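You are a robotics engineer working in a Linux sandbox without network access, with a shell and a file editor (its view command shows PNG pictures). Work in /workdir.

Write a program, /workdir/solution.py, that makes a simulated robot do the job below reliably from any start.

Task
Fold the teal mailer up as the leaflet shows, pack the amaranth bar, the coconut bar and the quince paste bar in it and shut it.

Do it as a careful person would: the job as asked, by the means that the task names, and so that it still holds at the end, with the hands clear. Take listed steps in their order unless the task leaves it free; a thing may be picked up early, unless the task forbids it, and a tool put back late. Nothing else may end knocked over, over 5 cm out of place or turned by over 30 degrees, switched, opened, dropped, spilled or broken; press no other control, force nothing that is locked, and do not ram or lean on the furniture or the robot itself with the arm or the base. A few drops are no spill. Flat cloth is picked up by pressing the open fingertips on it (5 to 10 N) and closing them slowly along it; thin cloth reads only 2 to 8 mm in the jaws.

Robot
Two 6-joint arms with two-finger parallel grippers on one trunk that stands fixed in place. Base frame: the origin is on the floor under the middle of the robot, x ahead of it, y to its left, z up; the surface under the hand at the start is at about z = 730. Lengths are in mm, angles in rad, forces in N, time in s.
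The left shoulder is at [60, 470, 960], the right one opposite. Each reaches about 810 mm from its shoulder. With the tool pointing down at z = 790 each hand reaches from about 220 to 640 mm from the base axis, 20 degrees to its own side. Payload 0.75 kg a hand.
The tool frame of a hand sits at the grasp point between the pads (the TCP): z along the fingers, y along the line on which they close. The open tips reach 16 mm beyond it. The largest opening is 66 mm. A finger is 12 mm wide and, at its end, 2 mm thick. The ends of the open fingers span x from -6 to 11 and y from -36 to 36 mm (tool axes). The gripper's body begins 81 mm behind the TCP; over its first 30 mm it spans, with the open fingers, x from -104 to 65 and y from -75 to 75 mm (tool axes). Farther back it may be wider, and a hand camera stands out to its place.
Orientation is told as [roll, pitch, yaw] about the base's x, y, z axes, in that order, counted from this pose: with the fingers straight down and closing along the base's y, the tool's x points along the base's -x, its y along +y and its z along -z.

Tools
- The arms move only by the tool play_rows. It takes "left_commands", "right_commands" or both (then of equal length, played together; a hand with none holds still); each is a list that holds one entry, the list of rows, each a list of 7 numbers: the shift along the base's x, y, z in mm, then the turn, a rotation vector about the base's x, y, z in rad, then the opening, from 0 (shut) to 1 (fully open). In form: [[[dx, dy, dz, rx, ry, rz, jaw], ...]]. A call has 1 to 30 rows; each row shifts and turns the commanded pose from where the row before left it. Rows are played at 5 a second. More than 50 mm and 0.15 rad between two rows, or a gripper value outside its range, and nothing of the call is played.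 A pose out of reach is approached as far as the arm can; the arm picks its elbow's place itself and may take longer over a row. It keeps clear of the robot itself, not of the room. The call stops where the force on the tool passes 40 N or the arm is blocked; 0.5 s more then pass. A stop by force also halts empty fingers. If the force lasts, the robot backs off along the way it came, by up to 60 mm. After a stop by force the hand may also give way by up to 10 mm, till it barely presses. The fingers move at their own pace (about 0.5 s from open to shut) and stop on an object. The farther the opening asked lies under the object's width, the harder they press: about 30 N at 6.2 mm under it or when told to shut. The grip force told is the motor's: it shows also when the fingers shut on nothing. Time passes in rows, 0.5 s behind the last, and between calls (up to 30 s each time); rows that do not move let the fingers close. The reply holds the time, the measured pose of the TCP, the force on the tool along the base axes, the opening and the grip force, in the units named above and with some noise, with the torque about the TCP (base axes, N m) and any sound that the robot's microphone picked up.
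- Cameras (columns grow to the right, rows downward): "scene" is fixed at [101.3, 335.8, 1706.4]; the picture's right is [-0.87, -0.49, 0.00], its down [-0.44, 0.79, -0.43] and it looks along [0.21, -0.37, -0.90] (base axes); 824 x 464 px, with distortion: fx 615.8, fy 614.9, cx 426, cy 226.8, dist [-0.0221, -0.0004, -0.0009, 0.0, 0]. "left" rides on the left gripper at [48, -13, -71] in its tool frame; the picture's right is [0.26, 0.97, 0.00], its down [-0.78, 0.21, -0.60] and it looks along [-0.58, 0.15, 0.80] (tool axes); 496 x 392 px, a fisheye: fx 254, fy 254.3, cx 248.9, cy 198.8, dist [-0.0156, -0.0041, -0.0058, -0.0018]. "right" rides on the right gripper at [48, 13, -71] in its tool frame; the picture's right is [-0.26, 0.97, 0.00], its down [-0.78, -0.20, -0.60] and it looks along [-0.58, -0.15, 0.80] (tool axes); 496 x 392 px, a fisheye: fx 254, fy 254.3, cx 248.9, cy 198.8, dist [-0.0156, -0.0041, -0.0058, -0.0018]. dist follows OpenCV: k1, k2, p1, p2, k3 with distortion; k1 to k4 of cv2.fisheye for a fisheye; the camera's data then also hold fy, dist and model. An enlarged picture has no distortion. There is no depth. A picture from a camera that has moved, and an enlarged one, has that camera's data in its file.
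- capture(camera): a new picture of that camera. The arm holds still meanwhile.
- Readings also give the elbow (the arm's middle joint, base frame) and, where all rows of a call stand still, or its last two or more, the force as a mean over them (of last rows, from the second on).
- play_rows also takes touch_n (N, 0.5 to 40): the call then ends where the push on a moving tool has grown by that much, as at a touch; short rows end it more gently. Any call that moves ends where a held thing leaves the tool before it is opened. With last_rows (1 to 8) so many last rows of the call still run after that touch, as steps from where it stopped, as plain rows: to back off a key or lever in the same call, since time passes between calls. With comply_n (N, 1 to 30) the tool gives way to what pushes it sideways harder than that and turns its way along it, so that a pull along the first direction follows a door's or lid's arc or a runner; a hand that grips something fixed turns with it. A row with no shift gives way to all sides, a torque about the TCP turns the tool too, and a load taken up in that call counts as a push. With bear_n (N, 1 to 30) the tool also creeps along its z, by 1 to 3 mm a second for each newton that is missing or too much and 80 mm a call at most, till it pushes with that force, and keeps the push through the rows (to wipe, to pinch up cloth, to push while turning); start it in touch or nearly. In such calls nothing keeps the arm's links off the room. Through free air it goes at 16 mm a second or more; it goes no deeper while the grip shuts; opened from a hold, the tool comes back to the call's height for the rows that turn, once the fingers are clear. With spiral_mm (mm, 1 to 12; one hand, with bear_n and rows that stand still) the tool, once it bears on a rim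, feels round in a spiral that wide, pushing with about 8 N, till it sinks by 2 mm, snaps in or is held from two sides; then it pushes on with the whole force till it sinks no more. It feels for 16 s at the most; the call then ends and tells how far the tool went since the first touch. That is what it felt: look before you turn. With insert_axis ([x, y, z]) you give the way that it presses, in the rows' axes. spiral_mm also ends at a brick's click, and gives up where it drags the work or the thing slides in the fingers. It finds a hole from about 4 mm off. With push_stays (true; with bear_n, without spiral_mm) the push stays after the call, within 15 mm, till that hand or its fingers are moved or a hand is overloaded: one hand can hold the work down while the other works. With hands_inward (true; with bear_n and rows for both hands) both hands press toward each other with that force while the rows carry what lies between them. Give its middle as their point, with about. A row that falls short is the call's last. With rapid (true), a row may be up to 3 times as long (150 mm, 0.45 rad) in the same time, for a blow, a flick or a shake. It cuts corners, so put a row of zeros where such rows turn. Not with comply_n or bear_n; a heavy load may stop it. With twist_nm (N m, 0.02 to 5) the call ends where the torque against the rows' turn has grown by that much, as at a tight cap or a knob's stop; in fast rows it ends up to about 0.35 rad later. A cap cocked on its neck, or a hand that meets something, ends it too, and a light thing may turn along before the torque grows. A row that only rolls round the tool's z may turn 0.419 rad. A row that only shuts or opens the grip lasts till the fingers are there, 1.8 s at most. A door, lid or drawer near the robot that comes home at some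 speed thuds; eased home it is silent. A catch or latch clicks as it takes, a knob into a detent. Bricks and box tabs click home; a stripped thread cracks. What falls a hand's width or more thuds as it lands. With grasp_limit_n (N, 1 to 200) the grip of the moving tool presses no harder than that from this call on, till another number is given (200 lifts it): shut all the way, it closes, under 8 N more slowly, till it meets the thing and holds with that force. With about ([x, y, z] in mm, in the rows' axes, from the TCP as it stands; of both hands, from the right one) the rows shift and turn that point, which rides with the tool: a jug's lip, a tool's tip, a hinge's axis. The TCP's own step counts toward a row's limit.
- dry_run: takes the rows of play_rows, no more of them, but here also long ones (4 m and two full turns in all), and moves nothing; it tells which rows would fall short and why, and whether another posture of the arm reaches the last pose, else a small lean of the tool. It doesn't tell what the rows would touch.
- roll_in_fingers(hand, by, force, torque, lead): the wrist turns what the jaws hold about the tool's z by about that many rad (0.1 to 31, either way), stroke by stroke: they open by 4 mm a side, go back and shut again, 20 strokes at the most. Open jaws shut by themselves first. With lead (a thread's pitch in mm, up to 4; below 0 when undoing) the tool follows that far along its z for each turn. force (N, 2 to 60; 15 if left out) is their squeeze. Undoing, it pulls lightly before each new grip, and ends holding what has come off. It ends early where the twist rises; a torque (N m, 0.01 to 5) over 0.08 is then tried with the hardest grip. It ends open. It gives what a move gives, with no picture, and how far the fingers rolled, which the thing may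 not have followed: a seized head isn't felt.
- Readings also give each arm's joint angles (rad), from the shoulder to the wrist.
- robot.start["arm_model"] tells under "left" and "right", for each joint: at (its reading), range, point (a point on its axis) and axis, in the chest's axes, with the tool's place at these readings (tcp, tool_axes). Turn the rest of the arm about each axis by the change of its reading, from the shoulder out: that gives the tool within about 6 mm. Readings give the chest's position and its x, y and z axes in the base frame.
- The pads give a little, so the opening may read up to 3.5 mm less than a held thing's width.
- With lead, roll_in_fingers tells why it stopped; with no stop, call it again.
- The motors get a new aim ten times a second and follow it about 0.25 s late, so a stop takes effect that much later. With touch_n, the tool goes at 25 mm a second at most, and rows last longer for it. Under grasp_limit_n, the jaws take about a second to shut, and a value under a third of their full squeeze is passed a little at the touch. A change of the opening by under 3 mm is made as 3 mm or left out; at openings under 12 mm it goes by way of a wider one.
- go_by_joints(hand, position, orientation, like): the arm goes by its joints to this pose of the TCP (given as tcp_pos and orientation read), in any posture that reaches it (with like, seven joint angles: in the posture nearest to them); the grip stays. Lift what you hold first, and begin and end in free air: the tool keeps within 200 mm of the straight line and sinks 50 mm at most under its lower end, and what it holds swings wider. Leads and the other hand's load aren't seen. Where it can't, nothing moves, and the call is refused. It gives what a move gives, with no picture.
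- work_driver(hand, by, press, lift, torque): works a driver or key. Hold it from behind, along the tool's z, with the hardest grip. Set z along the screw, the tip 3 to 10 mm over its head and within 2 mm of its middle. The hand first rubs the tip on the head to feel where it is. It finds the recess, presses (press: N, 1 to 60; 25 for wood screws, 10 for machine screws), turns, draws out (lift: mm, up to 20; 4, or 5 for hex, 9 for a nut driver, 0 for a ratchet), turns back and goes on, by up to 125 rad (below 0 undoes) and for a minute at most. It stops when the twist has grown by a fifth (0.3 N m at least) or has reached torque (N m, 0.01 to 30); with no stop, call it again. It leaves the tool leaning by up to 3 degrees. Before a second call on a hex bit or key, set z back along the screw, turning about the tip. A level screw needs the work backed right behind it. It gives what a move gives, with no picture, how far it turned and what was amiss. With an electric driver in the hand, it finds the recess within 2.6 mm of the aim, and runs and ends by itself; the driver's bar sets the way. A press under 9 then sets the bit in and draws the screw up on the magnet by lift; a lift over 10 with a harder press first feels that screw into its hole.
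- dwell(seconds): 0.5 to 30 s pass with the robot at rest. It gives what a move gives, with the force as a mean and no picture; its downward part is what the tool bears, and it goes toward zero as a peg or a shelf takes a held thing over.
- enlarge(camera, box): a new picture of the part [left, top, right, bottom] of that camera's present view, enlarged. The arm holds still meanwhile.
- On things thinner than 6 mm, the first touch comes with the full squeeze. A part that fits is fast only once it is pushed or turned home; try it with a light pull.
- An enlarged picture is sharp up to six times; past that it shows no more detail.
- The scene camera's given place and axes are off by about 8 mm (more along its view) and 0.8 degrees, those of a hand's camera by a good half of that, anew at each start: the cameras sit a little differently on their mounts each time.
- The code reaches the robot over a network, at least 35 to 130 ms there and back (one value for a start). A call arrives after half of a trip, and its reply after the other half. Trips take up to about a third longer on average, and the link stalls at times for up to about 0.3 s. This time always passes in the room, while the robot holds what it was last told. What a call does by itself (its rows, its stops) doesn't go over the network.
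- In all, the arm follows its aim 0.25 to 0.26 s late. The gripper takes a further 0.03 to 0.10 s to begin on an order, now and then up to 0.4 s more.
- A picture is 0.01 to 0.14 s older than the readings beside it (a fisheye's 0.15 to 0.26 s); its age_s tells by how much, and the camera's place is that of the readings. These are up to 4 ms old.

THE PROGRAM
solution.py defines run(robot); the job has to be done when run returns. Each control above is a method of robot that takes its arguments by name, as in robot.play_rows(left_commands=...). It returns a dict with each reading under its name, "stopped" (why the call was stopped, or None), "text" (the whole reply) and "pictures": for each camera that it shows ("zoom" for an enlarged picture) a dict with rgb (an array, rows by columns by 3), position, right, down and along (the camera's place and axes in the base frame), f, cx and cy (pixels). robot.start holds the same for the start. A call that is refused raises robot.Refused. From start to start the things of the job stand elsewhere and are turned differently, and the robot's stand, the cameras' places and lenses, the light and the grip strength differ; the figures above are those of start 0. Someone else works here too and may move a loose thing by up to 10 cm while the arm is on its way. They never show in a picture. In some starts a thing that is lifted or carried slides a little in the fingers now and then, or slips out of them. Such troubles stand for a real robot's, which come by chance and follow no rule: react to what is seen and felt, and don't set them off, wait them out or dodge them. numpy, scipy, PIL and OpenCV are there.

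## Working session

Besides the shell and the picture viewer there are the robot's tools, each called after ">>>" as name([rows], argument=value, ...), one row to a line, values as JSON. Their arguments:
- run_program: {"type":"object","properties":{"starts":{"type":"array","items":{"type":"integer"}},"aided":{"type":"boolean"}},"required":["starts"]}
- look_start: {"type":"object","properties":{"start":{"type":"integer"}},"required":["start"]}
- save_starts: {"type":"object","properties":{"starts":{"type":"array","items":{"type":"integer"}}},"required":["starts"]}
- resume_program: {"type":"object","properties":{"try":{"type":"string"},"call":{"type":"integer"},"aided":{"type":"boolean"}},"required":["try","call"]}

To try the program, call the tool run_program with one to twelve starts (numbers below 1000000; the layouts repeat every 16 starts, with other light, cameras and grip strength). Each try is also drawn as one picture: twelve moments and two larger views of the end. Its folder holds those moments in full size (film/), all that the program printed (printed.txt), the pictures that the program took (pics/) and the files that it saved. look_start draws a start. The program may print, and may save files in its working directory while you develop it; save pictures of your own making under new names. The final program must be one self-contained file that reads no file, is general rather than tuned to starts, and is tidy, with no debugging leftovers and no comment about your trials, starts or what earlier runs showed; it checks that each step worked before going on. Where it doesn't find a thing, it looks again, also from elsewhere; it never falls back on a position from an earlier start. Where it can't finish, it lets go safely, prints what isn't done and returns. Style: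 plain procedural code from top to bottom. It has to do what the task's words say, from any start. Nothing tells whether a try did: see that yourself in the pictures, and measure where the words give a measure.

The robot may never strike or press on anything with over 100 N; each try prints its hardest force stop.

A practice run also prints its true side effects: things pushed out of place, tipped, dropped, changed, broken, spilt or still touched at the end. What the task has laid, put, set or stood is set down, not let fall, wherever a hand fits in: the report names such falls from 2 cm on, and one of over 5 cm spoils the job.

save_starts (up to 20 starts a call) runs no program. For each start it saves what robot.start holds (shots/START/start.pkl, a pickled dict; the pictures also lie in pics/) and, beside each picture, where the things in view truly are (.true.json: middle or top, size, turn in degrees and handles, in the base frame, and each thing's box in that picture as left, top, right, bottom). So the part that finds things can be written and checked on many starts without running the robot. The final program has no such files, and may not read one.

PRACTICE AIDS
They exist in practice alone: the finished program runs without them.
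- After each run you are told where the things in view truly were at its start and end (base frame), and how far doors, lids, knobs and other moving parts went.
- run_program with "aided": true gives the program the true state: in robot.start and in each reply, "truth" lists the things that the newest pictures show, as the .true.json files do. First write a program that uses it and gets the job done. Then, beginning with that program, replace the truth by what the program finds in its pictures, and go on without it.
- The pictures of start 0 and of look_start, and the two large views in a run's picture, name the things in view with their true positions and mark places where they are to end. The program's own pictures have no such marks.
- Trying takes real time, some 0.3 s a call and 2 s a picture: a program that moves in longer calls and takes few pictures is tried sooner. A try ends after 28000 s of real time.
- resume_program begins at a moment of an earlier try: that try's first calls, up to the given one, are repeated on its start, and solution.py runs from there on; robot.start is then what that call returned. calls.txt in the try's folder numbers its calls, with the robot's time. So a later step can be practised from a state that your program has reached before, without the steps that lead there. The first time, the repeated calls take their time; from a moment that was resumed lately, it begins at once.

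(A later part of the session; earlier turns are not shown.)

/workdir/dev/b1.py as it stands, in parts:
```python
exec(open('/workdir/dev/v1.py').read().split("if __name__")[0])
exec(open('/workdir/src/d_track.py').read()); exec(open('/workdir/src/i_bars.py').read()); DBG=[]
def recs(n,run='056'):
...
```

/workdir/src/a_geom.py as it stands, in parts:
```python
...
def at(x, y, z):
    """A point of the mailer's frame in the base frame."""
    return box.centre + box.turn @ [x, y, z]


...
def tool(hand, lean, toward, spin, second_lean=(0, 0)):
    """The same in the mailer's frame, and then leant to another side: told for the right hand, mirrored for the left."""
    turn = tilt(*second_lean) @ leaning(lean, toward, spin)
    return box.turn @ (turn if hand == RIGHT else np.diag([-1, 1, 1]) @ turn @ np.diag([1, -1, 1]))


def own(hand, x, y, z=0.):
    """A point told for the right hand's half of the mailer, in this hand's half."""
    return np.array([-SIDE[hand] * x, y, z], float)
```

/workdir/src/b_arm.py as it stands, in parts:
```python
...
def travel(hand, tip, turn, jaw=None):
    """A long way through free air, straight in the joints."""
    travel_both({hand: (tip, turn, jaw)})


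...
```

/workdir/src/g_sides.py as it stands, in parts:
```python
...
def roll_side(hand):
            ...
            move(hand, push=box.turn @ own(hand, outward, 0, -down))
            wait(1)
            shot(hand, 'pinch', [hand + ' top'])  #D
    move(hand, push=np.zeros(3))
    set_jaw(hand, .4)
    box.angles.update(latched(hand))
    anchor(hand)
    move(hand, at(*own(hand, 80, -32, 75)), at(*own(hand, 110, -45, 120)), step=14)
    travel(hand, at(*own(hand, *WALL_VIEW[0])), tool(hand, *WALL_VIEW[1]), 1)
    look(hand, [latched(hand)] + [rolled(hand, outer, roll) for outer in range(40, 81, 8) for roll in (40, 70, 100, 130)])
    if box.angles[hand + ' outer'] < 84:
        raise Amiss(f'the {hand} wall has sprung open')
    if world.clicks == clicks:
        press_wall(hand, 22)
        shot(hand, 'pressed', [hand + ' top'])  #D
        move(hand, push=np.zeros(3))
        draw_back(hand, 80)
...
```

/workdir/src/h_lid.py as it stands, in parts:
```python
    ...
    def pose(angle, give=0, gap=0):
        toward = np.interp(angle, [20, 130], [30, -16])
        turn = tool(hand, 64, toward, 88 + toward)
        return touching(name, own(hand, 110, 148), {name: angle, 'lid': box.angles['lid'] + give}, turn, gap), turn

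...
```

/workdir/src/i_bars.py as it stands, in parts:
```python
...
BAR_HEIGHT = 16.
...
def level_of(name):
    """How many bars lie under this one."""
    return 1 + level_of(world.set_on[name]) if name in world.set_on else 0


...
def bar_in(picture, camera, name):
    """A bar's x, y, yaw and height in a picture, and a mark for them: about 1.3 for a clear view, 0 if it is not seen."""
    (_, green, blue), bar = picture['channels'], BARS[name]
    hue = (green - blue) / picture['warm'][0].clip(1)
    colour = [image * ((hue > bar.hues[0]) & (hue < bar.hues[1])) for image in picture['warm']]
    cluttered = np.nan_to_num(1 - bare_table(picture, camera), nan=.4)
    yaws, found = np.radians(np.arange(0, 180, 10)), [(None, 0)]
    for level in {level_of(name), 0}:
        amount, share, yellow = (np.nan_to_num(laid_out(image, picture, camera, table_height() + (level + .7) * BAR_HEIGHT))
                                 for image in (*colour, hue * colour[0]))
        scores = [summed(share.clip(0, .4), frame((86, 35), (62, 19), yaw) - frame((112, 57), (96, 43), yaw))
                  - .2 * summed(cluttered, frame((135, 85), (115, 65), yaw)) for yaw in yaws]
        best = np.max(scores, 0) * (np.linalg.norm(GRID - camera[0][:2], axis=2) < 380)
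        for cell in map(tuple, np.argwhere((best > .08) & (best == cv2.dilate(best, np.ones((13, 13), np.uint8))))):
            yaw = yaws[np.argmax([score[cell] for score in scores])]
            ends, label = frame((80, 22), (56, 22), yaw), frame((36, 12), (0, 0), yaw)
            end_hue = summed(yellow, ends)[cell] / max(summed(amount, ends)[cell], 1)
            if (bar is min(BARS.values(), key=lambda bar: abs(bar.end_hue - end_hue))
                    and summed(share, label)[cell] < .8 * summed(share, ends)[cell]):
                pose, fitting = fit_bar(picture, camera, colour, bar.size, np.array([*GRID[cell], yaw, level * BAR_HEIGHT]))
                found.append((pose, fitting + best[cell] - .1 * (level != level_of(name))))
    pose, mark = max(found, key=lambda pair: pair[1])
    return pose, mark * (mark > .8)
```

```bash
cd /workdir; cat dev/harness.py dev/g1.py dev/mk.sh dev/lg.sh dev/dry.py dev/v2.py dev/mont.py
```

```text
# ---- dev harness
import builtins, pickle, traceback, copy
np.set_printoptions(precision=1, suppress=True, linewidth=220)
_log = open('log.txt', 'w'); TRUTH = {}; REC = []; LEADLOG = []
def note(*a): builtins.print(*a, file=_log, flush=True)
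SHORT = {'back wall': 'back', 'front wall': 'front', 'lid': 'lid', 'tuck flap': 'tuck'}
for _h in SIDE:
    for _c, _d in (('outer wall', 'outer'), ('wall top', 'top'), ('inner wall', 'inner'), ('front ear', 'front ear'), ('back ear', 'back ear'), ('lid wing', 'wing')): SHORT[_h + ' ' + _c] = _h + ' ' + _d
def true_angles(): return {SHORT[k[12:]]: t['now'] for k, t in TRUTH.items() if 'now' in t and k[12:] in SHORT}
class Spy:
    def __init__(s, r, n=0):
        s.r, s.n, s.start, s.Refused = r, n, r.start, r.Refused; s.keep(r.start)
    def keep(s, r):
        for t in r.get('truth') or []: TRUTH[t['name']] = t
    def __getattr__(s, k):
        def f(**kw):
            s.n += 1; r = getattr(s.r, k)(**kw); s.keep(r)
            if k in ('capture', 'enlarge'):
                cam = kw['camera']
                try: pose = world.scene_camera if cam == 'scene' else hand_camera(cam)
                except Exception: pose = None
                REC.append(dict(n=s.n, kind=k, cam=cam, pose=pose, box=copy.deepcopy(vars(box)), truth=copy.deepcopy(TRUTH), fresh=[t['name'] for t in r.get('truth') or []], tips={h: tip_pose(h) for h in SIDE}, jaws={h: arms[h].jaw for h in SIDE}))
            else:
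                for l in r['text'].split('\n'):
                    if not l.startswith(('left', 'right', 'chest', 'clock', 'stops so')) and l.strip(): note('  TEXT', s.n, l[:200])
            return r
        return f
def short(a): return ' '.join(f"{''.join(w[0] for w in k.split()[:-1]).upper()}{k.split()[-1]}={v:.0f}" for k, v in a.items() if abs(v) > 1.5)
def brief(a): return ' '.join(f"{''.join(w[0] for w in k.split()[:-1]).upper()}{k.split()[-1]}={v:.0f}" for k, v in a.items())
def where():
    m = TRUTH.get('teal mailer'); return f"({m['centre'][0]:.0f},{m['centre'][1]:.0f},{m['yaw']:.0f},t{m['tilt']})" if m else ''
def changed(keys=()):
    a, told = true_angles(), vars(world).setdefault('told', {}); c = {k: v for k, v in a.items() if abs(v - told.get(k, 0)) > 1.5 or k in keys}; told.update(c); return brief(c)
def stamp(): return f'[{world.robot.n} t={world.reply["clock"]:.0f}]'
def tell(tag=''): note(stamp(), tag, f'est ({box.centre[0]:.0f},{box.centre[1]:.0f},{np.degrees(heading(box.turn)):.0f})', where(), changed())
def looked(hand, fitting, share, moved, angles):
    a = true_angles(); note(stamp(), ' look', hand[0], fitting, round(share, 2), np.round(moved).astype(int), where(), changed(), '| err', brief({k: angles.get(k, 0) - v for k, v in a.items() if abs(angles.get(k, 0) - v) > 5}))
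SHOTS = True
def shot(hand, tag, keys=()):
    if SHOTS: time.sleep(.2); world.robot.capture(camera=hand)
    note(stamp(), ' ', tag, changed(keys), where(), 'tip', np.round(in_box(tip_pose(hand)[0])).astype(int), 'miss', np.round((tip_pose(hand)[0] - tip_pose(hand, arms[hand].joints)[0]) @ box.turn).astype(int), 'F', np.round(np.array(world.reply[hand + '_ft_force']) @ box.turn).astype(int), 'w', world.reply[hand + '_width'])
def bar_true(name):
    t = TRUTH.get(name); return f"true {[round(v) for v in t['centre']]} {t['yaw']:.0f} t{t['tilt']}" if t else ''
def saw_bar(name, seen, mark): note(stamp(), ' saw', name[:3], *([np.round(seen[[0, 1, 3]]), round(np.degrees(seen[2]))] if mark else []), round(mark, 2), bar_true(name))
def bar_shot(name, tag):
    if SHOTS: time.sleep(.2); world.robot.capture(camera=LEFT)
    note(stamp(), ' ', name[:3], tag, bar_true(name), 'tip', np.round(tip_pose(LEFT)[0]), 'w', world.reply['left_width'], 'g', world.reply['left_gripper_force'], where(), changed())
class Halt(Exception): pass
MAXAMISS = 99
def amiss(goal, trouble):
    note(stamp(), 'AMISS', goal, '|', str(trouble)[:150], '| at', [f.name for f in traceback.extract_tb(trouble.__traceback__)][1:4]); world.amisses = vars(world).get('amisses', 0) + 1
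    if world.amisses > MAXAMISS: raise Halt()
def checkpoint(name):
    w = {k: v for k, v in vars(world).items() if k not in ('robot', 'reply', 'amisses')}
    pickle.dump(dict(world=w, box=vars(box), arms={h: vars(a) for h, a in arms.items()}, n=world.robot.n, truth=TRUTH), open(name + '.pkl', 'wb')); note('CHECKPOINT', name, 'after call', world.robot.n, 'clock', world.reply['clock'])
def resume(robot, path):
    d = pickle.load(open('/workdir/runs/' + path + '.pkl', 'rb')); TRUTH.update(d['truth'])
    vars(world).update(d['world']); vars(box).update(d['box'])
    for h in arms: vars(arms[h]).update(d['arms'][h])
    world.robot, world.reply = robot, robot.start; robot.n = d['n']
def steps(first=0, last=99):
    for i, step in list(enumerate(STEPS))[first:last + 1]:
        note('STEP', i, step[0])
        if not attempt(*step): return note('FAILED', i)
        checkpoint(f's{i + 1}')
    note('END', stamp(), where(), short(true_angles()))
def run(robot):
    try: body(Spy(robot))
    except Halt: note('HALTED')
    except Exception: note(traceback.format_exc())
    finally: pickle.dump(REC, open('rec.pkl', 'wb'))
import os
START = int(os.getcwd().split('start')[-1].split('_')[0])
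def cheat():
    m = TRUTH['teal mailer']; box.centre = np.array([*m['centre'][:2], box.centre[2]]); box.turn = about_z(np.radians(m['yaw'])); box.angles = {k: v for k, v in true_angles().items() if abs(v) > 1.5}
TUCK_TOP, TUCK_WANTED, LID_BACK = 150, 82, -88
MAXAMISS = 3
def body(robot):
    begin(robot); steps()
cd /workdir; cat src/[a-y]_*.py dev/harness.py dev/$1.py > solution.py; python3 -m py_compile solution.py
# usage: lg.sh RUN [start] [grep pattern]
r=${1:-$(ls /workdir/runs | tail -1 | cut -c1-3)}
for d in $(ls -d /workdir/runs/${r}_start${2:-*}); do echo "## $(basename $d)"; grep -v "^CHECK" $d/log.txt | grep -E "${3:-.}" | sed 's/  */ /g; s/\[ /[/g; s/ | err $//' | cut -c1-200; done; date
# offline walk through solution.py: reach, joint ranges and clearances (panels as in box.angles)
import os,sys,io,re
os.makedirs('/tmp/dry_start15',exist_ok=True); os.chdir('/tmp/dry_start15')
exec(open('/workdir/solution.py').read())
_s=open('/workdir/dev/pl.py').read(); _g={'np':np,'SIDE':SIDE}
exec(_s[_s.index('def boxes'):_s.index('def _pp')],_g); exec(_s[_s.index('def hand_pts'):_s.index('def tcp')],_g)
_s=open('/workdir/dev/pl2.py').read(); _g.update(PANELS=PANELS,inside=inside,panel_frames=panel_frames); exec(_s[_s.index('def _pp():'):_s.index('def T(')],_g)
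ROWS=[]; _row=row_to
def row_to(hand,joints,jaw,push):
    ROWS.append((hand,joints,jaw)); return _row(hand,joints,jaw,push)
def read_joints(h): return arms[h].joints
def read_pose(h): return forward(h,arms[h].joints)
def learn_leads(h): pass
def resync(h): pass
def play(rows,**o):
    P,L=_g['cloud'](box.angles); P=P@box.turn.T+box.centre
    for h in rows:
        R=[r for r in ROWS if r[0]==h]; b=f=(99,''); hh=fl=pl=99
        for _,q,jaw in R:
            tip,T=tip_pose(h,q); p=tip-T@TIP; Q=(P-p)@T; d=_g['body_d'](h,Q)-1.5; i,j=np.unravel_index(d.argmin(),d.shape)
            b=min(b,(round(d.min()),_g['BN'][j]+'/'+_g['NAMES'][L[i]])); d=np.minimum(_g['fing_d'](Q,jaw*66,1),_g['fing_d'](Q,jaw*66,-1))-1.5
            f=min(f,(round(d.min()),_g['NAMES'][L[d.argmin()]])); H=_g['hand_pts'](h,jaw*66)@T.T+p; fl=min(fl,round(H[:-48,2].min()-730)); pl=min(pl,round(np.maximum(H[:,0]-182,H[:,2]-836).min()))
            o2=OTHER[h]; t2,T2=tip_pose(o2,arms[o2].joints); Q=(H-(t2-T2@TIP))@T2; w=arms[o2].jaw*66
            hh=min(hh,round(min(_g['body_d'](o2,Q).min(),_g['fing_d'](Q,w,1).min(),_g['fing_d'](Q,w,-1).min())))
        if not R: continue
        q=np.array([r[1] for r in R]); S=traceback.extract_stack(); who=f'L{S[1].lineno} '+'>'.join(fr.name for fr in S[2:-1] if fr.name not in('travel_both','<listcomp>'))
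        OUT.setdefault((CUR,h,who),[]).append((b,f,hh,fl,pl,q[:,4].min(),q[:,1].max(),np.abs(q[:,[3,5]]).max()))
    ROWS.clear(); return True
def look(*a,**k): return True
_prise=prise
def prise(hand,creases,*a):
    _prise(hand,creases,*a); box.angles[creases[-1]]=13
def wait(s): pass
def note(*a): pass
def sb(*a): pass
def bar_shot(*a): pass
def checkpoint(n): pass
def shot(h,tag,keys=None):
    if tag=='plunge': box.angles.update({h+' outer':90,h+' top':90,h+' inner':70})
def set_jaw(h,j,**k):
    arms[h].jaw=j
    if h==LEFT and world.holder!=h and j==0: world.reply['left_width']=34; arms[h].jaw=.52
    elif j==0: world.reply[h+'_width']=2.5
def slide_to(p,spots): box.centre=np.array([*p,731.5]); box.turn=about_z(FACING)
def survey(): pass
def clear_work_zone(): pass
BARPOSE={'amaranth bar':np.array([480,130,1.5]),'coconut bar':np.array([440,200,0.]),'quince paste bar':np.array([610,130,2.4])}
def find_bars():
    travel(LEFT, np.array([440, 220, 990.]), leaning(0, 0, 90), 1); return {k:v for k,v in BARPOSE.items() if k not in world.packed},None
def sight_bar(name,pose,turn): travel(LEFT, grip_point(pose, turn, level_of(name)) - 90 * turn[:, 2], turn, 1); return pose
def command_outright(h,q): arms[h].joints=arms[h].aim=q; arms[h].command=forward(h,q); anchor(h)
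class Fake: start={'clock':0,'text':'','stopped':None,'left_width':9,'right_width':9,'pictures':{'scene':dict(right=[1,0,0],down=[0,1,0],along=[0,0,1],position=[0,0,0])}}; Refused=Exception; capture=lambda *a,**k:0
P0={k:globals()[k] for k in ('TUCK_PLACE','FRONT_PLACE','LID_PLACE','PACK_PLACE')}
OUT={}; _print=builtins.print
def lies_at(p,near,sq): return np.linalg.norm(p[:2]+OFF[:2]-box.centre[:2])<1
def off_place(p): return np.append(p[:2]+OFF[:2]-box.centre[:2],0),p[2]+np.radians(OFF[2])-heading(box.turn)
def slide_to(p,spots): box.centre=np.array([*p[:2]+OFF[:2],731.5]); box.turn=about_z(p[2]+np.radians(OFF[2]))
for OFF in map(np.array,[(0,0,0)]+([] if '-1' in sys.argv else [(10,-8,4),(10,8,-4),(-10,8,4),(-10,-8,-4)])):
    begin(Fake())
    for i,(goal,step,*a) in list(enumerate(STEPS))[2:]:
        CUR=(i,goal); ROWS.clear()
        try: step(*a)
        except Amiss as e:
            _print('!!',i,goal,OFF,e,[f.name+':'+str(f.lineno) for f in traceback.extract_tb(e.__traceback__)][1:3]); break
only=[int(x) for x in sys.argv[1:] if x.isdigit()]
for (cur,h,who),v in sorted(OUT.items(),key=lambda kv:kv[0][0]):
    b,f=min(x[0] for x in v),min(x[1] for x in v); hh,fl,pl,q5=(min(x[k] for x in v) for k in (2,3,4,5)); q2,q46=(max(x[k] for x in v) for k in (6,7))
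    bad=b[0]<8 or hh<12 or pl<8 or fl<20 or q5<.25 or q46>2.75 or (f[0]<5 and any(w in who for w in('travel','lift','stand','draw')))
    if cur[0] in only or (bad and not only): _print(cur[0],h[0],who,'body',b,'fing',f,'hand',hh,'low',fl,'plat',pl,'q2 %.2f q5 %.2f q46 %.1f'%(q2,q5,q46))
exec(open('/workdir/dev/v1.py').read().split("if __name__")[0])
def looked(*a): pass
for _f in ('d_track','e_drag','i_bars'): exec(open(f'/workdir/src/{_f}.py').read())
def rec(run,n):
    return next((r,p) for r,p in items(run) if r['n']==n)
import sys,glob,re
from PIL import Image, ImageDraw
# usage: mont.py run cols width pattern...
run=sorted(glob.glob(f'/workdir/runs/{sys.argv[1]}*'))[-1]; cols=int(sys.argv[2]); w=int(sys.argv[3])
fs=[]
for p in sys.argv[4:]: fs+=sorted(glob.glob(f'{run}/{p}'))
ims=[Image.open(f).convert('RGB') for f in fs]
ims=[i.resize((w,round(i.height*w/i.width)),Image.LANCZOS) for i in ims]
h=max(i.height for i in ims); rows=(len(ims)+cols-1)//cols
W=Image.new('RGB',(w*cols,h*rows))
for k,(i,f) in enumerate(zip(ims,fs)):
    ImageDraw.Draw(i).text((3,3),f.split('/')[-1][:-4],fill=(255,0,0),font_size=14); W.paste(i,(k%cols*w,k//cols*h))
W.save('/tmp/a.png'); print(len(fs),W.size)
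```

```bash
cd /workdir; python3 - <<'E'
import re
def sub(f,a,b):
    s=open(f).read(); assert a in s,(f,a); open(f,'w').write(s.replace(a,b))
sub('src/g_sides.py',"travel(hand, at(*own(hand, *WALL_VIEW[0])), tool(hand, *WALL_VIEW[1]), 1)","travel(hand, at(*own(hand, 150, -20, 130)), tool(hand, 25, 0, 30), 1)")
sub('src/i_bars.py',"                found.append((pose, fitting + best[cell] - .1 * (level != level_of(name))))","                if abs(pose[3] - level * BAR_HEIGHT) < 20:\n                    found.append((pose, fitting + best[cell] - .1 * (level != level_of(name))))")
E
sh dev/mk.sh g1; time python3 dev/dry.py; python3 dev/dry.py -1 2 13
```

```text
4 r L1130 crease_flap>prise>prise>toe_to_edge>place_tip>move body (85, 'cube/front') fing (8, 'front') hand 43 low 83 plat 4 q2 0.71 q5 0.56 q46 0.4
4 r L1130 crease_flap>prise>prise>toe_to_edge>touch_down body (78, 'cube/front') fing (6, 'front') hand 43 low 75 plat 1 q2 0.73 q5 0.54 q46 0.3
4 r L1130 crease_flap>prise>prise>toe_to_edge body (76, 'cube/front') fing (-2, 'front') hand 39 low 75 plat 1 q2 0.73 q5 0.54 q46 0.4
4 r L1130 crease_flap>toe_to_edge>place_tip>move body (77, 'cube/right front ear') fing (7, 'front') hand 66 low 83 plat 1 q2 0.57 q5 0.43 q46 0.4
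4 r L1130 crease_flap>toe_to_edge>touch_down body (70, 'cube/right front ear') fing (8, 'front') hand 65 low 75 plat 1 q2 0.59 q5 0.41 q46 0.4
4 r L1130 crease_flap>toe_to_edge body (68, 'cube/right front ear') fing (2, 'front') hand 59 low 75 plat 1 q2 0.60 q5 0.41 q46 0.4
6 r L1222 move body (5, 'rail/right wing') fing (-5, 'right back ear') hand 81 low 35 plat 60 q2 0.66 q5 0.30 q46 2.6
7 r L1221 place_tip>move body (42, 'rail/right inner') fing (6, 'right front ear') hand 99 low 36 plat 7 q2 0.51 q5 0.55 q46 2.4
8 l L1222 move body (5, 'rail/left wing') fing (-5, 'left back ear') hand 81 low 35 plat 60 q2 0.76 q5 0.10 q46 2.8
8 l L1225 move body (11, 'housing/left wing') fing (12, 'left wing') hand 87 low 55 plat 62 q2 0.70 q5 0.11 q46 2.8
8 l L1226 draw_back>move body (47, 'housing/left wing') fing (36, 'left back ear') hand 99 low 67 plat 63 q2 0.59 q5 0.20 q46 2.7
9 l L1221 place_tip>move body (42, 'rail/left inner') fing (6, 'left front ear') hand 99 low 36 plat 7 q2 0.59 q5 0.38 q46 2.5
11 l L1277 move body (67, 'rail/left wing') fing (6, 'left inner') hand 99 low 70 plat 6 q2 0.56 q5 0.32 q46 2.8
11 l L1279 swing body (15, 'cube/tuck') fing (-2, 'left inner') hand 40 low 70 plat 6 q2 0.74 q5 0.33 q46 2.8
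12 l L1305 travel body (84, 'rail/tuck') fing (19, 'left inner') hand 99 low 99 plat 84 q2 0.39 q5 0.54 q46 2.8
12 l L1307 place_tip>move body (41, 'rail/left inner') fing (39, 'left inner') hand 99 low 96 plat 24 q2 0.50 q5 0.39 q46 2.9
12 l L1308  body (30, 'rail/tuck') fing (-6, 'left inner') hand 89 low 99 plat 29 q2 0.57 q5 0.41 q46 2.8
12 l L1344 stand_by>travel body (91, 'rail/left wing') fing (37, 'left wing') hand 99 low 99 plat 81 q2 0.45 q5 0.52 q46 2.8
14 r L1277 move body (80, 'rail/right wing') fing (7, 'right inner') hand 99 low 70 plat 7 q2 0.53 q5 0.30 q46 2.9
14 r L1279 swing body (8, 'cube/tuck') fing (-2, 'right inner') hand 40 low 70 plat 8 q2 0.68 q5 0.30 q46 2.9
15 r L1305 travel body (83, 'rail/tuck') fing (21, 'right inner') hand 99 low 99 plat 84 q2 0.35 q5 0.53 q46 2.9
15 r L1307 place_tip>move body (41, 'rail/right inner') fing (39, 'right inner') hand 99 low 96 plat 24 q2 0.47 q5 0.38 q46 2.9
15 r L1308  body (43, 'rail/tuck') fing (-6, 'right inner') hand 89 low 99 plat 29 q2 0.52 q5 0.40 q46 2.9
16 r L1391 travel body (99, '') fing (32, 'right wing') hand 99 low 84 plat 99 q2 1.10 q5 1.38 q46 2.8
16 r L1395  body (4, 'cube/right wing') fing (-4, 'right wing') hand 99 low 67 plat 59 q2 1.08 q5 0.56 q46 2.7
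17 r L1381 hold_front>grip_front>place_tip>move body (2, 'rail/right wing') fing (8, 'right inner') hand 99 low 65 plat 43 q2 0.65 q5 0.31 q46 1.7
17 r L1381 hold_front>move body (2, 'rail/right wing') fing (-1, 'front') hand 99 low 65 plat 44 q2 0.65 q5 0.31 q46 1.7
17 l L1395  body (4, 'cube/left wing') fing (-4, 'left wing') hand 99 low 67 plat 59 q2 0.97 q5 0.70 q46 2.6
18 l L1421 draw_back>move body (73, 'cube/lid') fing (-2, 'left wing') hand 99 low 99 plat 88 q2 0.54 q5 0.88 q46 2.5
22 r L1474 lift>move body (16, 'rail/tuck') fing (-11, 'tuck') hand 44 low 93 plat 24 q2 0.63 q5 0.57 q46 0.9
22 r L1475 draw_back>move body (52, 'rail/tuck') fing (-7, 'tuck') hand 71 low 99 plat 28 q2 0.54 q5 0.63 q46 0.8
2 l L1092 hold>travel body (99, '') fing (75, 'lid') hand 99 low 99 plat 99 q2 0.68 q5 0.45 q46 1.1
2 l L1092 hold>place_tip>move body (39, 'rail/left back ear') fing (7, 'lid') hand 99 low 42 plat 99 q2 0.95 q5 0.44 q46 1.1
2 l L1092 hold>touch_down body (32, 'rail/left back ear') fing (1, 'lid') hand 99 low 35 plat 99 q2 0.98 q5 0.45 q46 1.2
2 r L1094 crease_flap>travel body (99, '') fing (46, 'tuck') hand 23 low 96 plat 99 q2 0.97 q5 1.12 q46 1.9
2 r L1094 crease_flap>prise>prise>toe_to_edge>place_tip>move body (80, 'rail/tuck') fing (9, 'tuck') hand 22 low 54 plat 99 q2 1.07 q5 1.09 q46 1.9
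2 r L1094 crease_flap>prise>prise>toe_to_edge>touch_down body (73, 'rail/tuck') fing (6, 'tuck') hand 36 low 46 plat 99 q2 1.09 q5 1.08 q46 1.9
2 r L1094 crease_flap>prise>prise>toe_to_edge body (71, 'rail/tuck') fing (-2, 'tuck') hand 35 low 46 plat 99 q2 1.09 q5 1.05 q46 1.9
2 r L1094 crease_flap>prise>prise body (75, 'rail/tuck') fing (1, 'tuck') hand 13 low 50 plat 99 q2 1.05 q5 1.06 q46 1.9
2 r L1094 crease_flap>prise>prise>move body (99, '') fing (33, 'tuck') hand 15 low 83 plat 99 q2 1.00 q5 1.07 q46 1.9
2 r L1094 crease_flap>survey_edge>place_tip>move body (99, '') fing (34, 'tuck') hand 33 low 92 plat 99 q2 0.98 q5 1.13 q46 1.9
2 r L1094 crease_flap>toe_to_edge>place_tip>move body (80, 'rail/tuck') fing (7, 'tuck') hand 41 low 54 plat 99 q2 1.03 q5 1.07 q46 1.9
2 r L1094 crease_flap>toe_to_edge>touch_down body (73, 'rail/tuck') fing (7, 'lid') hand 49 low 46 plat 99 q2 1.05 q5 1.06 q46 1.8
2 r L1094 crease_flap>toe_to_edge body (72, 'rail/tuck') fing (0, 'tuck') hand 48 low 46 plat 99 q2 1.05 q5 1.03 q46 1.8
2 r L1094 crease_flap>swing body (73, 'rail/tuck') fing (-3, 'tuck') hand 13 low 48 plat 99 q2 1.01 q5 0.82 q46 1.8
2 r L1094 crease_flap>lift>move body (99, '') fing (44, 'tuck') hand 23 low 99 plat 99 q2 0.83 q5 1.02 q46 1.9
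2 l L1095 lift>move body (45, 'rail/left back ear') fing (13, 'lid') hand 26 low 48 plat 99 q2 0.96 q5 0.47 q46 1.2
13 l L1355 travel body (99, '') fing (85, 'left wing') hand 99 low 99 plat 98 q2 0.26 q5 0.69 q46 2.5
13 l L1358 place_tip>move body (63, 'cube/tuck') fing (4, 'tuck') hand 64 low 99 plat 99 q2 0.60 q5 0.77 q46 1.4
13 l L1359 move body (61, 'cube/tuck') fing (-4, 'tuck') hand 65 low 99 plat 99 q2 0.78 q5 0.91 q46 1.3
13 l L1361 move body (71, 'cube/tuck') fing (-2, 'tuck') hand 71 low 99 plat 99 q2 0.74 q5 0.76 q46 1.5
real	0m43.312s
user	0m43.424s
sys	0m0.068s
```

>>> run_program(starts=[17,26,31,22], aided=true)

```text
start 17: the program ran to its end; ended at 1286 s after 601 calls; force stops 1, the hardest at 50 N; side effects: gift ate on the floor; gift ate was dropped, not set down; quince paste bar was let fall 96 cm into its place; picture: runs/060_start17/film.png
truly, at the start (base frame, mm): teal mailer middle [412.0, -172.0, 731.0], turned -144.0 degrees; amaranth bar middle [414.0, 87.0, 738.0], turned -7.0 degrees; teal mailer inside top [414.0, -175.0, 733.0], turned -144.0 degrees; coconut bar middle [298.0, 120.0, 738.0], turned 11.0 degrees; quince paste bar middle [559.0, 105.0, 738.0], turned -37.0 degrees; teal mailer right outer wall middle [320.0, -238.0, 731.0], turned to -0.0 degrees (shut 90.0, open 0.0); teal mailer front wall middle [365.0, -106.0, 731.0], turned to 0.0 degrees (shut 90.0, open 0.0); teal mailer right front ear middle [282.0, -167.0, 731.0], turned to -0.0 degrees (shut 90.0, open 0.0); teal mailer back wall middle [459.0, -238.0, 731.0], turned to -0.0 degrees (shut 90.0, open 0.0); teal mailer right wall top middle [294.0, -257.0, 731.0], turned to -0.0 degrees (shut 90.0, open 0.0); teal mailer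 right back ear middle [375.0, -296.0, 731.0], turned to 0.0 degrees (shut 90.0, open 0.0); teal mailer right inner wall middle [268.0, -276.0, 731.0], turned to -0.0 degrees (shut 90.0, open 0.0); teal mailer left outer wall middle [504.0, -106.0, 731.0], turned to -0.0 degrees (shut 90.0, open 0.0); teal mailer left front ear middle [448.0, -47.0, 731.0], turned to -0.0 degrees (shut 90.0, open 0.0); teal mailer left back ear middle [542.0, -176.0, 731.0], turned to 0.0 degrees (shut 90.0, open 0.0); teal mailer lid middle [506.0, -302.0, 731.0], turned to -0.0 degrees (shut 90.0, open 0.0)
truly, at the end (base frame, mm): teal mailer middle [375.0, -37.0, 731.0], turned -91.0 degrees; amaranth bar middle [372.0, -35.0, 757.0], turned -91.0 degrees; teal mailer inside top [379.0, -37.0, 733.0], turned -91.0 degrees; coconut bar middle [372.0, -35.0, 741.0], turned -90.0 degrees; teal mailer left lid wing middle [453.0, 32.0, 840.0], turned to 96.1 degrees (shut 90.0, open 0.0); teal mailer left wall top middle [377.0, 43.0, 791.0], turned to 81.4 degrees (shut 90.0, open 0.0); teal mailer tuck flap middle [489.0, -39.0, 878.0], turned to 82.2 degrees (shut 90.0, open 0.0); teal mailer right wall top middle [373.0, -160.0, 779.0], turned to 42.2 degrees (shut 90.0, open 0.0); teal mailer left front ear middle [347.0, 44.0, 760.0], turned to 89.4 degrees (shut 90.0, open 0.0); teal mailer left inner wall middle [377.0, 40.0, 763.0], turned to 97.8 degrees (shut 90.0, open 0.0); teal mailer lid middle [466.0, -38.0, 824.0], turned to -46.6 degrees (shut 90.0, open 0.0); teal mailer left outer wall middle [377.0, 47.0, 761.0], turned to 89.6 degrees (shut 90.0, open 0.0); teal mailer front wall middle [323.0, -36.0, 761.0], turned to 88.3 degrees (shut 90.0, open 0.0);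 teal mailer right inner wall middle [374.0, -131.0, 788.0], turned to 77.9 degrees (shut 90.0, open 0.0); teal mailer right lid wing middle [451.0, -108.0, 840.0], turned to 95.0 degrees (shut 90.0, open 0.0); teal mailer left back ear middle [407.0, 43.0, 760.0], turned to 89.4 degrees (shut 90.0, open 0.0)
truly, parts that move: teal mailer right outer wall turns from 90 (shut) to 0 (open) degrees: -0 at the start, -0 to 90.6 on the way, 48 at the end; teal mailer front wall turns from 90 (shut) to 0 (open) degrees: 0 at the start, 0 to 139.5 on the way, 88.3 at the end; teal mailer right front ear turns from 90 (shut) to 0 (open) degrees: -0 at the start, -9.6 to 143.2 on the way, 85.3 at the end; teal mailer back wall turns from 90 (shut) to 0 (open) degrees: -0 at the start, -0 to 89.6 on the way, 88.3 at the end; teal mailer right wall top turns from 90 (shut) to 0 (open) degrees: -0 at the start, -0.5 to 82.5 on the way, 42.2 at the end; teal mailer right back ear turns from 90 (shut) to 0 (open) degrees: 0 at the start, -1.1 to 151.8 on the way, 90.6 at the end; teal mailer right inner wall turns from 90 (shut) to 0 (open) degrees: -0 at the start, -0.5 to 139.8 on the way, 77.9 at the end; teal mailer left outer wall turns from 90 (shut) to 0 (open) degrees: -0 at the start, -0 to 91.1 on the way, 89.6 at the end
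raise the front: a move was cut short (stopped in row 12 (right hand): the force on the tool passed its limit at 50 N (the readings are from after the stop); the commanded pose is now the measured one)
fold the right wing: the right wing does not stay folded
pack the third bar: the quince paste bar is not in the fingers
pack the third bar: the quince paste bar is not to be seen

start 26: the program ran to its end; ended at 1382 s after 622 calls; force stops 0; side effects: gift cocada was dropped, not set down; coconut bar was let fall 6 cm into its place; picture: runs/060_start26/film.png
truly, at the start (base frame, mm): teal mailer middle [424.0, -62.0, 731.0], turned 160.0 degrees; amaranth bar middle [550.0, 112.0, 738.0], turned -71.0 degrees; teal mailer inside top [423.0, -66.0, 733.0], turned 160.0 degrees; coconut bar middle [402.0, 129.0, 738.0], turned 141.0 degrees; quince paste bar middle [631.0, 82.0, 738.0], turned 107.0 degrees; teal mailer right front ear middle [356.0, 48.0, 731.0], turned to -0.0 degrees (shut 90.0, open 0.0); teal mailer front wall middle [452.0, 13.0, 731.0], turned to 0.0 degrees (shut 90.0, open 0.0); teal mailer right outer wall middle [318.0, -23.0, 731.0], turned to -0.0 degrees (shut 90.0, open 0.0); teal mailer right wall top middle [288.0, -12.0, 731.0], turned to -0.0 degrees (shut 90.0, open 0.0); teal mailer right inner wall middle [258.0, -1.0, 731.0], turned to -0.0 degrees (shut 90.0, open 0.0); teal mailer right back ear middle [301.0, -102.0, 731.0], turned to 0.0 degrees (shut 90.0, open 0.0); teal mailer right lid wing middle [281.0, -181.0, 731.0], turned to 0.0 degrees (shut 90.0, open 0.0); teal mailer back wall middle [397.0, -139.0, 731.0], turned to -0.0 degrees (shut 90.0, open 0.0); teal mailer left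 front ear middle [548.0, -23.0, 731.0], turned to -0.0 degrees (shut 90.0, open 0.0); teal mailer lid middle [369.0, -213.0, 731.0], turned to -0.0 degrees (shut 90.0, open 0.0); teal mailer tuck flap middle [343.0, -284.0, 731.0], turned to -0.0 degrees (shut 90.0, open 0.0)
truly, at the end (base frame, mm): teal mailer middle [373.0, -33.0, 731.0], turned -89.0 degrees; amaranth bar middle [630.0, 85.0, 754.0], turned -72.0 degrees; teal mailer inside top [377.0, -33.0, 733.0], turned -89.0 degrees; coconut bar middle [362.0, 119.0, 738.0], turned 100.0 degrees; quince paste bar middle [631.0, 82.0, 738.0], turned 107.0 degrees; teal mailer left wall top middle [371.0, 48.0, 791.0], turned to 81.5 degrees (shut 90.0, open 0.0); teal mailer left front ear middle [341.0, 47.0, 760.0], turned to 89.4 degrees (shut 90.0, open 0.0); teal mailer left outer wall middle [371.0, 51.0, 761.0], turned to 89.6 degrees (shut 90.0, open 0.0); teal mailer left inner wall middle [371.0, 44.0, 763.0], turned to 97.7 degrees (shut 90.0, open 0.0); teal mailer left back ear middle [401.0, 48.0, 760.0], turned to 89.4 degrees (shut 90.0, open 0.0); teal mailer left lid wing middle [445.0, 42.0, 841.0], turned to 88.9 degrees (shut 90.0, open 0.0); teal mailer front wall middle [321.0, -34.0, 761.0], turned to 88.2 degrees (shut 90.0, open 0.0); teal mailer back wall middle [425.0, -31.0, 761.0], turned to 88.5 degrees (shut 90.0, open 0.0); teal mailer lid middle [461.0, -30.0, 826.0], turned to -43.5 degrees (shut 90.0, open 0.0); teal mailer tuck flap middle [478.0, -30.0, 879.0], turned to 89.4 degrees (shut 90.0, open 0.0); teal mailer right front ear middle [345.0, -113.0, 760.0], turned to 89.6 degrees (shut 90.0, open 0.0)
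truly, parts that move: teal mailer right front ear turns from 90 (shut) to 0 (open) degrees: -0 at the start, -7.8 to 150.1 on the way, 89.6 at the end; teal mailer front wall turns from 90 (shut) to 0 (open) degrees: 0 at the start, 0 to 138.6 on the way, 88.2 at the end; teal mailer right outer wall turns from 90 (shut) to 0 (open) degrees: -0 at the start, -0 to 90.5 on the way, 41.2 at the end; teal mailer right wall top turns from 90 (shut) to 0 (open) degrees: -0 at the start, -0.4 to 86.7 on the way, 43.3 at the end; teal mailer right inner wall turns from 90 (shut) to 0 (open) degrees: -0 at the start, -0 to 126.8 on the way, 72.4 at the end; teal mailer right back ear turns from 90 (shut) to 0 (open) degrees: 0 at the start, -1.1 to 148.8 on the way, 88.8 at the end; teal mailer right lid wing turns from 90 (shut) to 0 (open) degrees: 0 at the start, 0 to 157.6 on the way, 94.2 at the end; teal mailer back wall turns from 90 (shut) to 0 (open) degrees: -0 at the start, -0 to 88.8 on the way, 88.5 at the end
raise the front: the front flap does not stay up
fold the right wing: the right wing does not stay folded
fold the right wing: the left camera does not see the mailer as it should lie
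pack the first bar: a move was cut short (stopped in row 13 (left hand): the held thing left the tool; the commanded pose is now the measured one)

start 31: the program ran to its end; ended at 706 s after 347 calls; force stops 0; side effects: none; picture: runs/060_start31/film.png
truly, at the start (base frame, mm): teal mailer middle [295.0, -45.0, 731.0], turned -120.0 degrees; amaranth bar middle [446.0, 204.0, 738.0], turned -85.0 degrees; teal mailer inside top [299.0, -47.0, 733.0], turned -120.0 degrees; coconut bar middle [249.0, 225.0, 738.0], turned -98.0 degrees; quince paste bar middle [563.0, 185.0, 738.0], turned 134.0 degrees; teal mailer back wall middle [366.0, -85.0, 731.0], turned to -0.0 degrees (shut 90.0, open 0.0); teal mailer right back ear middle [314.0, -173.0, 731.0], turned to 0.0 degrees (shut 90.0, open 0.0); teal mailer lid middle [435.0, -124.0, 731.0], turned to -0.0 degrees (shut 90.0, open 0.0); teal mailer left back ear middle [415.0, 5.0, 731.0], turned to 0.0 degrees (shut 90.0, open 0.0); teal mailer right outer wall middle [239.0, -143.0, 731.0], turned to -0.0 degrees (shut 90.0, open 0.0); teal mailer right lid wing middle [389.0, -205.0, 731.0], turned to 0.0 degrees (shut 90.0, open 0.0); teal mailer left lid wing middle [481.0, -43.0, 731.0], turned to 0.0 degrees (shut 90.0, open 0.0); teal mailer left outer wall middle [351.0, 54.0, 731.0], turned to -0.0 degrees (shut 90.0, open 0.0); teal mailer right wall top middle [223.0, -171.0, 731.0], turned to -0.0 degrees (shut 90.0, open 0.0); teal mailer front wall middle [225.0, -5.0, 731.0], turned to 0.0 degrees (shut 90.0, open 0.0); teal mailer tuck flap middle [500.0, -162.0, 731.0], turned to -0.0 degrees (shut 90.0, open 0.0)
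truly, at the end (base frame, mm): teal mailer middle [371.0, -60.0, 731.0], turned -86.0 degrees; amaranth bar middle [446.0, 204.0, 738.0], turned -85.0 degrees; teal mailer inside top [375.0, -60.0, 733.0], turned -86.0 degrees; coconut bar middle [249.0, 225.0, 738.0], turned -98.0 degrees; quince paste bar middle [563.0, 185.0, 738.0], turned 134.0 degrees; teal mailer left wall top middle [366.0, 20.0, 791.0], turned to 84.8 degrees (shut 90.0, open 0.0); teal mailer left front ear middle [336.0, 18.0, 760.0], turned to 89.4 degrees (shut 90.0, open 0.0); teal mailer left inner wall middle [366.0, 16.0, 762.0], turned to 94.5 degrees (shut 90.0, open 0.0); teal mailer left outer wall middle [366.0, 24.0, 761.0], turned to 89.5 degrees (shut 90.0, open 0.0); teal mailer front wall middle [319.0, -63.0, 761.0], turned to 88.0 degrees (shut 90.0, open 0.0); teal mailer left back ear middle [396.0, 22.0, 760.0], turned to 89.4 degrees (shut 90.0, open 0.0); teal mailer left lid wing middle [423.0, 37.0, 840.0], turned to 0.1 degrees (shut 90.0, open 0.0); teal mailer tuck flap middle [409.0, -57.0, 894.0], turned to 85.9 degrees (shut 90.0, open 0.0); teal mailer lid middle [429.0, -56.0, 840.0], turned to -3.9 degrees (shut 90.0, open 0.0); teal mailer back wall middle [424.0, -56.0, 761.0], turned to 88.3 degrees (shut 90.0, open 0.0); teal mailer right front ear middle [347.0, -142.0, 760.0], turned to 88.6 degrees (shut 90.0, open 0.0)
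truly, parts that move: teal mailer back wall turns from 90 (shut) to 0 (open) degrees: -0 at the start, -0 to 91.7 on the way, 88.3 at the end; teal mailer right back ear turns from 90 (shut) to 0 (open) degrees: 0 at the start, -1.1 to 146.6 on the way, 87.4 at the end; teal mailer lid turns from 90 (shut) to 0 (open) degrees: -0 at the start, -19.1 to 23 on the way, -3.9 at the end; teal mailer left back ear turns from 90 (shut) to 0 (open) degrees: 0 at the start, -7.4 to 152.1 on the way, 89.4 at the end; teal mailer right outer wall turns from 90 (shut) to 0 (open) degrees: -0 at the start, -0 to 1.1 on the way, 0.3 at the end; teal mailer right lid wing turns from 90 (shut) to 0 (open) degrees: 0 at the start, 0 to 0.1 on the way, 0.1 at the end; teal mailer left lid wing turns from 90 (shut) to 0 (open) degrees: 0 at the start, 0 to 0.1 on the way, 0.1 at the end; teal mailer left outer wall turns from 90 (shut) to 0 (open) degrees: -0 at the start, -0 to 90.5 on the way, 89.5 at the end
raise the right side: the left camera does not see the mailer as it should lie
raise the right side: the left camera does not see the mailer as it should lie
raise the right side: the left camera does not see the mailer as it should lie
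raise the right side: the left camera does not see the mailer as it should lie

start 22: the program ran to its end; ended at 995 s after 471 calls; force stops 0; side effects: none; picture: runs/060_start22/film.png
truly, at the start (base frame, mm): teal mailer middle [335.0, -59.0, 731.0], turned -71.0 degrees; amaranth bar middle [461.0, 186.0, 738.0], turned 88.0 degrees; teal mailer inside top [339.0, -57.0, 733.0], turned -71.0 degrees; coconut bar middle [308.0, 216.0, 738.0], turned -100.0 degrees; quince paste bar middle [589.0, 168.0, 738.0], turned 136.0 degrees; teal mailer front wall middle [259.0, -85.0, 731.0], turned to 0.0 degrees (shut 90.0, open 0.0); teal mailer back wall middle [412.0, -32.0, 731.0], turned to -0.0 degrees (shut 90.0, open 0.0); teal mailer right outer wall middle [372.0, -166.0, 731.0], turned to -0.0 degrees (shut 90.0, open 0.0); teal mailer right front ear middle [294.0, -181.0, 731.0], turned to -0.0 degrees (shut 90.0, open 0.0); teal mailer right back ear middle [444.0, -130.0, 731.0], turned to 0.0 degrees (shut 90.0, open 0.0); teal mailer right wall top middle [383.0, -197.0, 731.0], turned to -0.0 degrees (shut 90.0, open 0.0); teal mailer left outer wall middle [299.0, 48.0, 731.0], turned to -0.0 degrees (shut 90.0, open 0.0); teal mailer left front ear middle [227.0, 12.0, 731.0], turned to -0.0 degrees (shut 90.0, open 0.0); teal mailer left back ear middle [377.0, 64.0, 731.0], turned to 0.0 degrees (shut 90.0, open 0.0); teal mailer right inner wall middle [393.0, -227.0, 731.0], turned to -0.0 degrees (shut 90.0, open 0.0); teal mailer lid middle [487.0, -6.0, 731.0], turned to -0.0 degrees (shut 90.0, open 0.0)
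truly, at the end (base frame, mm): teal mailer middle [377.0, 81.0, 731.0], turned -93.0 degrees; amaranth bar middle [461.0, 186.0, 738.0], turned 88.0 degrees; teal mailer inside top [381.0, 81.0, 733.0], turned -93.0 degrees; coconut bar middle [374.0, 262.0, 738.0], turned 1.0 degrees; quince paste bar middle [589.0, 168.0, 738.0], turned 136.0 degrees; teal mailer front wall middle [324.0, 84.0, 761.0], turned to 88.4 degrees (shut 90.0, open 0.0); teal mailer left wall top middle [381.0, 161.0, 791.0], turned to 83.5 degrees (shut 90.0, open 0.0); teal mailer left front ear middle [351.0, 163.0, 760.0], turned to 89.4 degrees (shut 90.0, open 0.0); teal mailer left inner wall middle [381.0, 157.0, 763.0], turned to 95.7 degrees (shut 90.0, open 0.0); teal mailer left outer wall middle [381.0, 164.0, 761.0], turned to 89.5 degrees (shut 90.0, open 0.0); teal mailer tuck flap middle [407.0, 79.0, 893.0], turned to 85.8 degrees (shut 90.0, open 0.0); teal mailer lid middle [431.0, 78.0, 840.0], turned to -1.5 degrees (shut 90.0, open 0.0); teal mailer left back ear middle [410.0, 160.0, 760.0], turned to 89.4 degrees (shut 90.0, open 0.0); teal mailer left lid wing middle [435.0, 172.0, 841.0], turned to 0.1 degrees (shut 90.0, open 0.0); teal mailer back wall middle [428.0, 78.0, 761.0], turned to 89.4 degrees (shut 90.0, open 0.0); teal mailer right front ear middle [343.0, 8.0, 760.0], turned to 103.2 degrees (shut 90.0, open 0.0)
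truly, parts that move: teal mailer front wall turns from 90 (shut) to 0 (open) degrees: 0 at the start, 0 to 139.7 on the way, 88.4 at the end; teal mailer back wall turns from 90 (shut) to 0 (open) degrees: -0 at the start, -0 to 91.7 on the way, 89.4 at the end; teal mailer right outer wall turns from 90 (shut) to 0 (open) degrees: -0 at the start, -0.1 to 90.5 on the way, 11.8 at the end; teal mailer right front ear turns from 90 (shut) to 0 (open) degrees: -0 at the start, -10.2 to 172 on the way, 103.2 at the end; teal mailer right back ear turns from 90 (shut) to 0 (open) degrees: 0 at the start, -1.1 to 167.1 on the way, 94.5 at the end; teal mailer right wall top turns from 90 (shut) to 0 (open) degrees: -0 at the start, -0.1 to 93.9 on the way, 50.6 at the end; teal mailer left outer wall turns from 90 (shut) to 0 (open) degrees: -0 at the start, -0 to 91.4 on the way, 89.5 at the end; teal mailer left front ear turns from 90 (shut) to 0 (open) degrees: -0 at the start, -10.2 to 147.9 on the way, 89.4 at the end
roll the right side over: the right camera does not see the mailer as it should lie
roll the right side over: the right camera does not see the mailer as it should lie
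roll the right side over: the left camera does not see the mailer as it should lie
roll the right side over: the left camera does not see the mailer as it should lie
```

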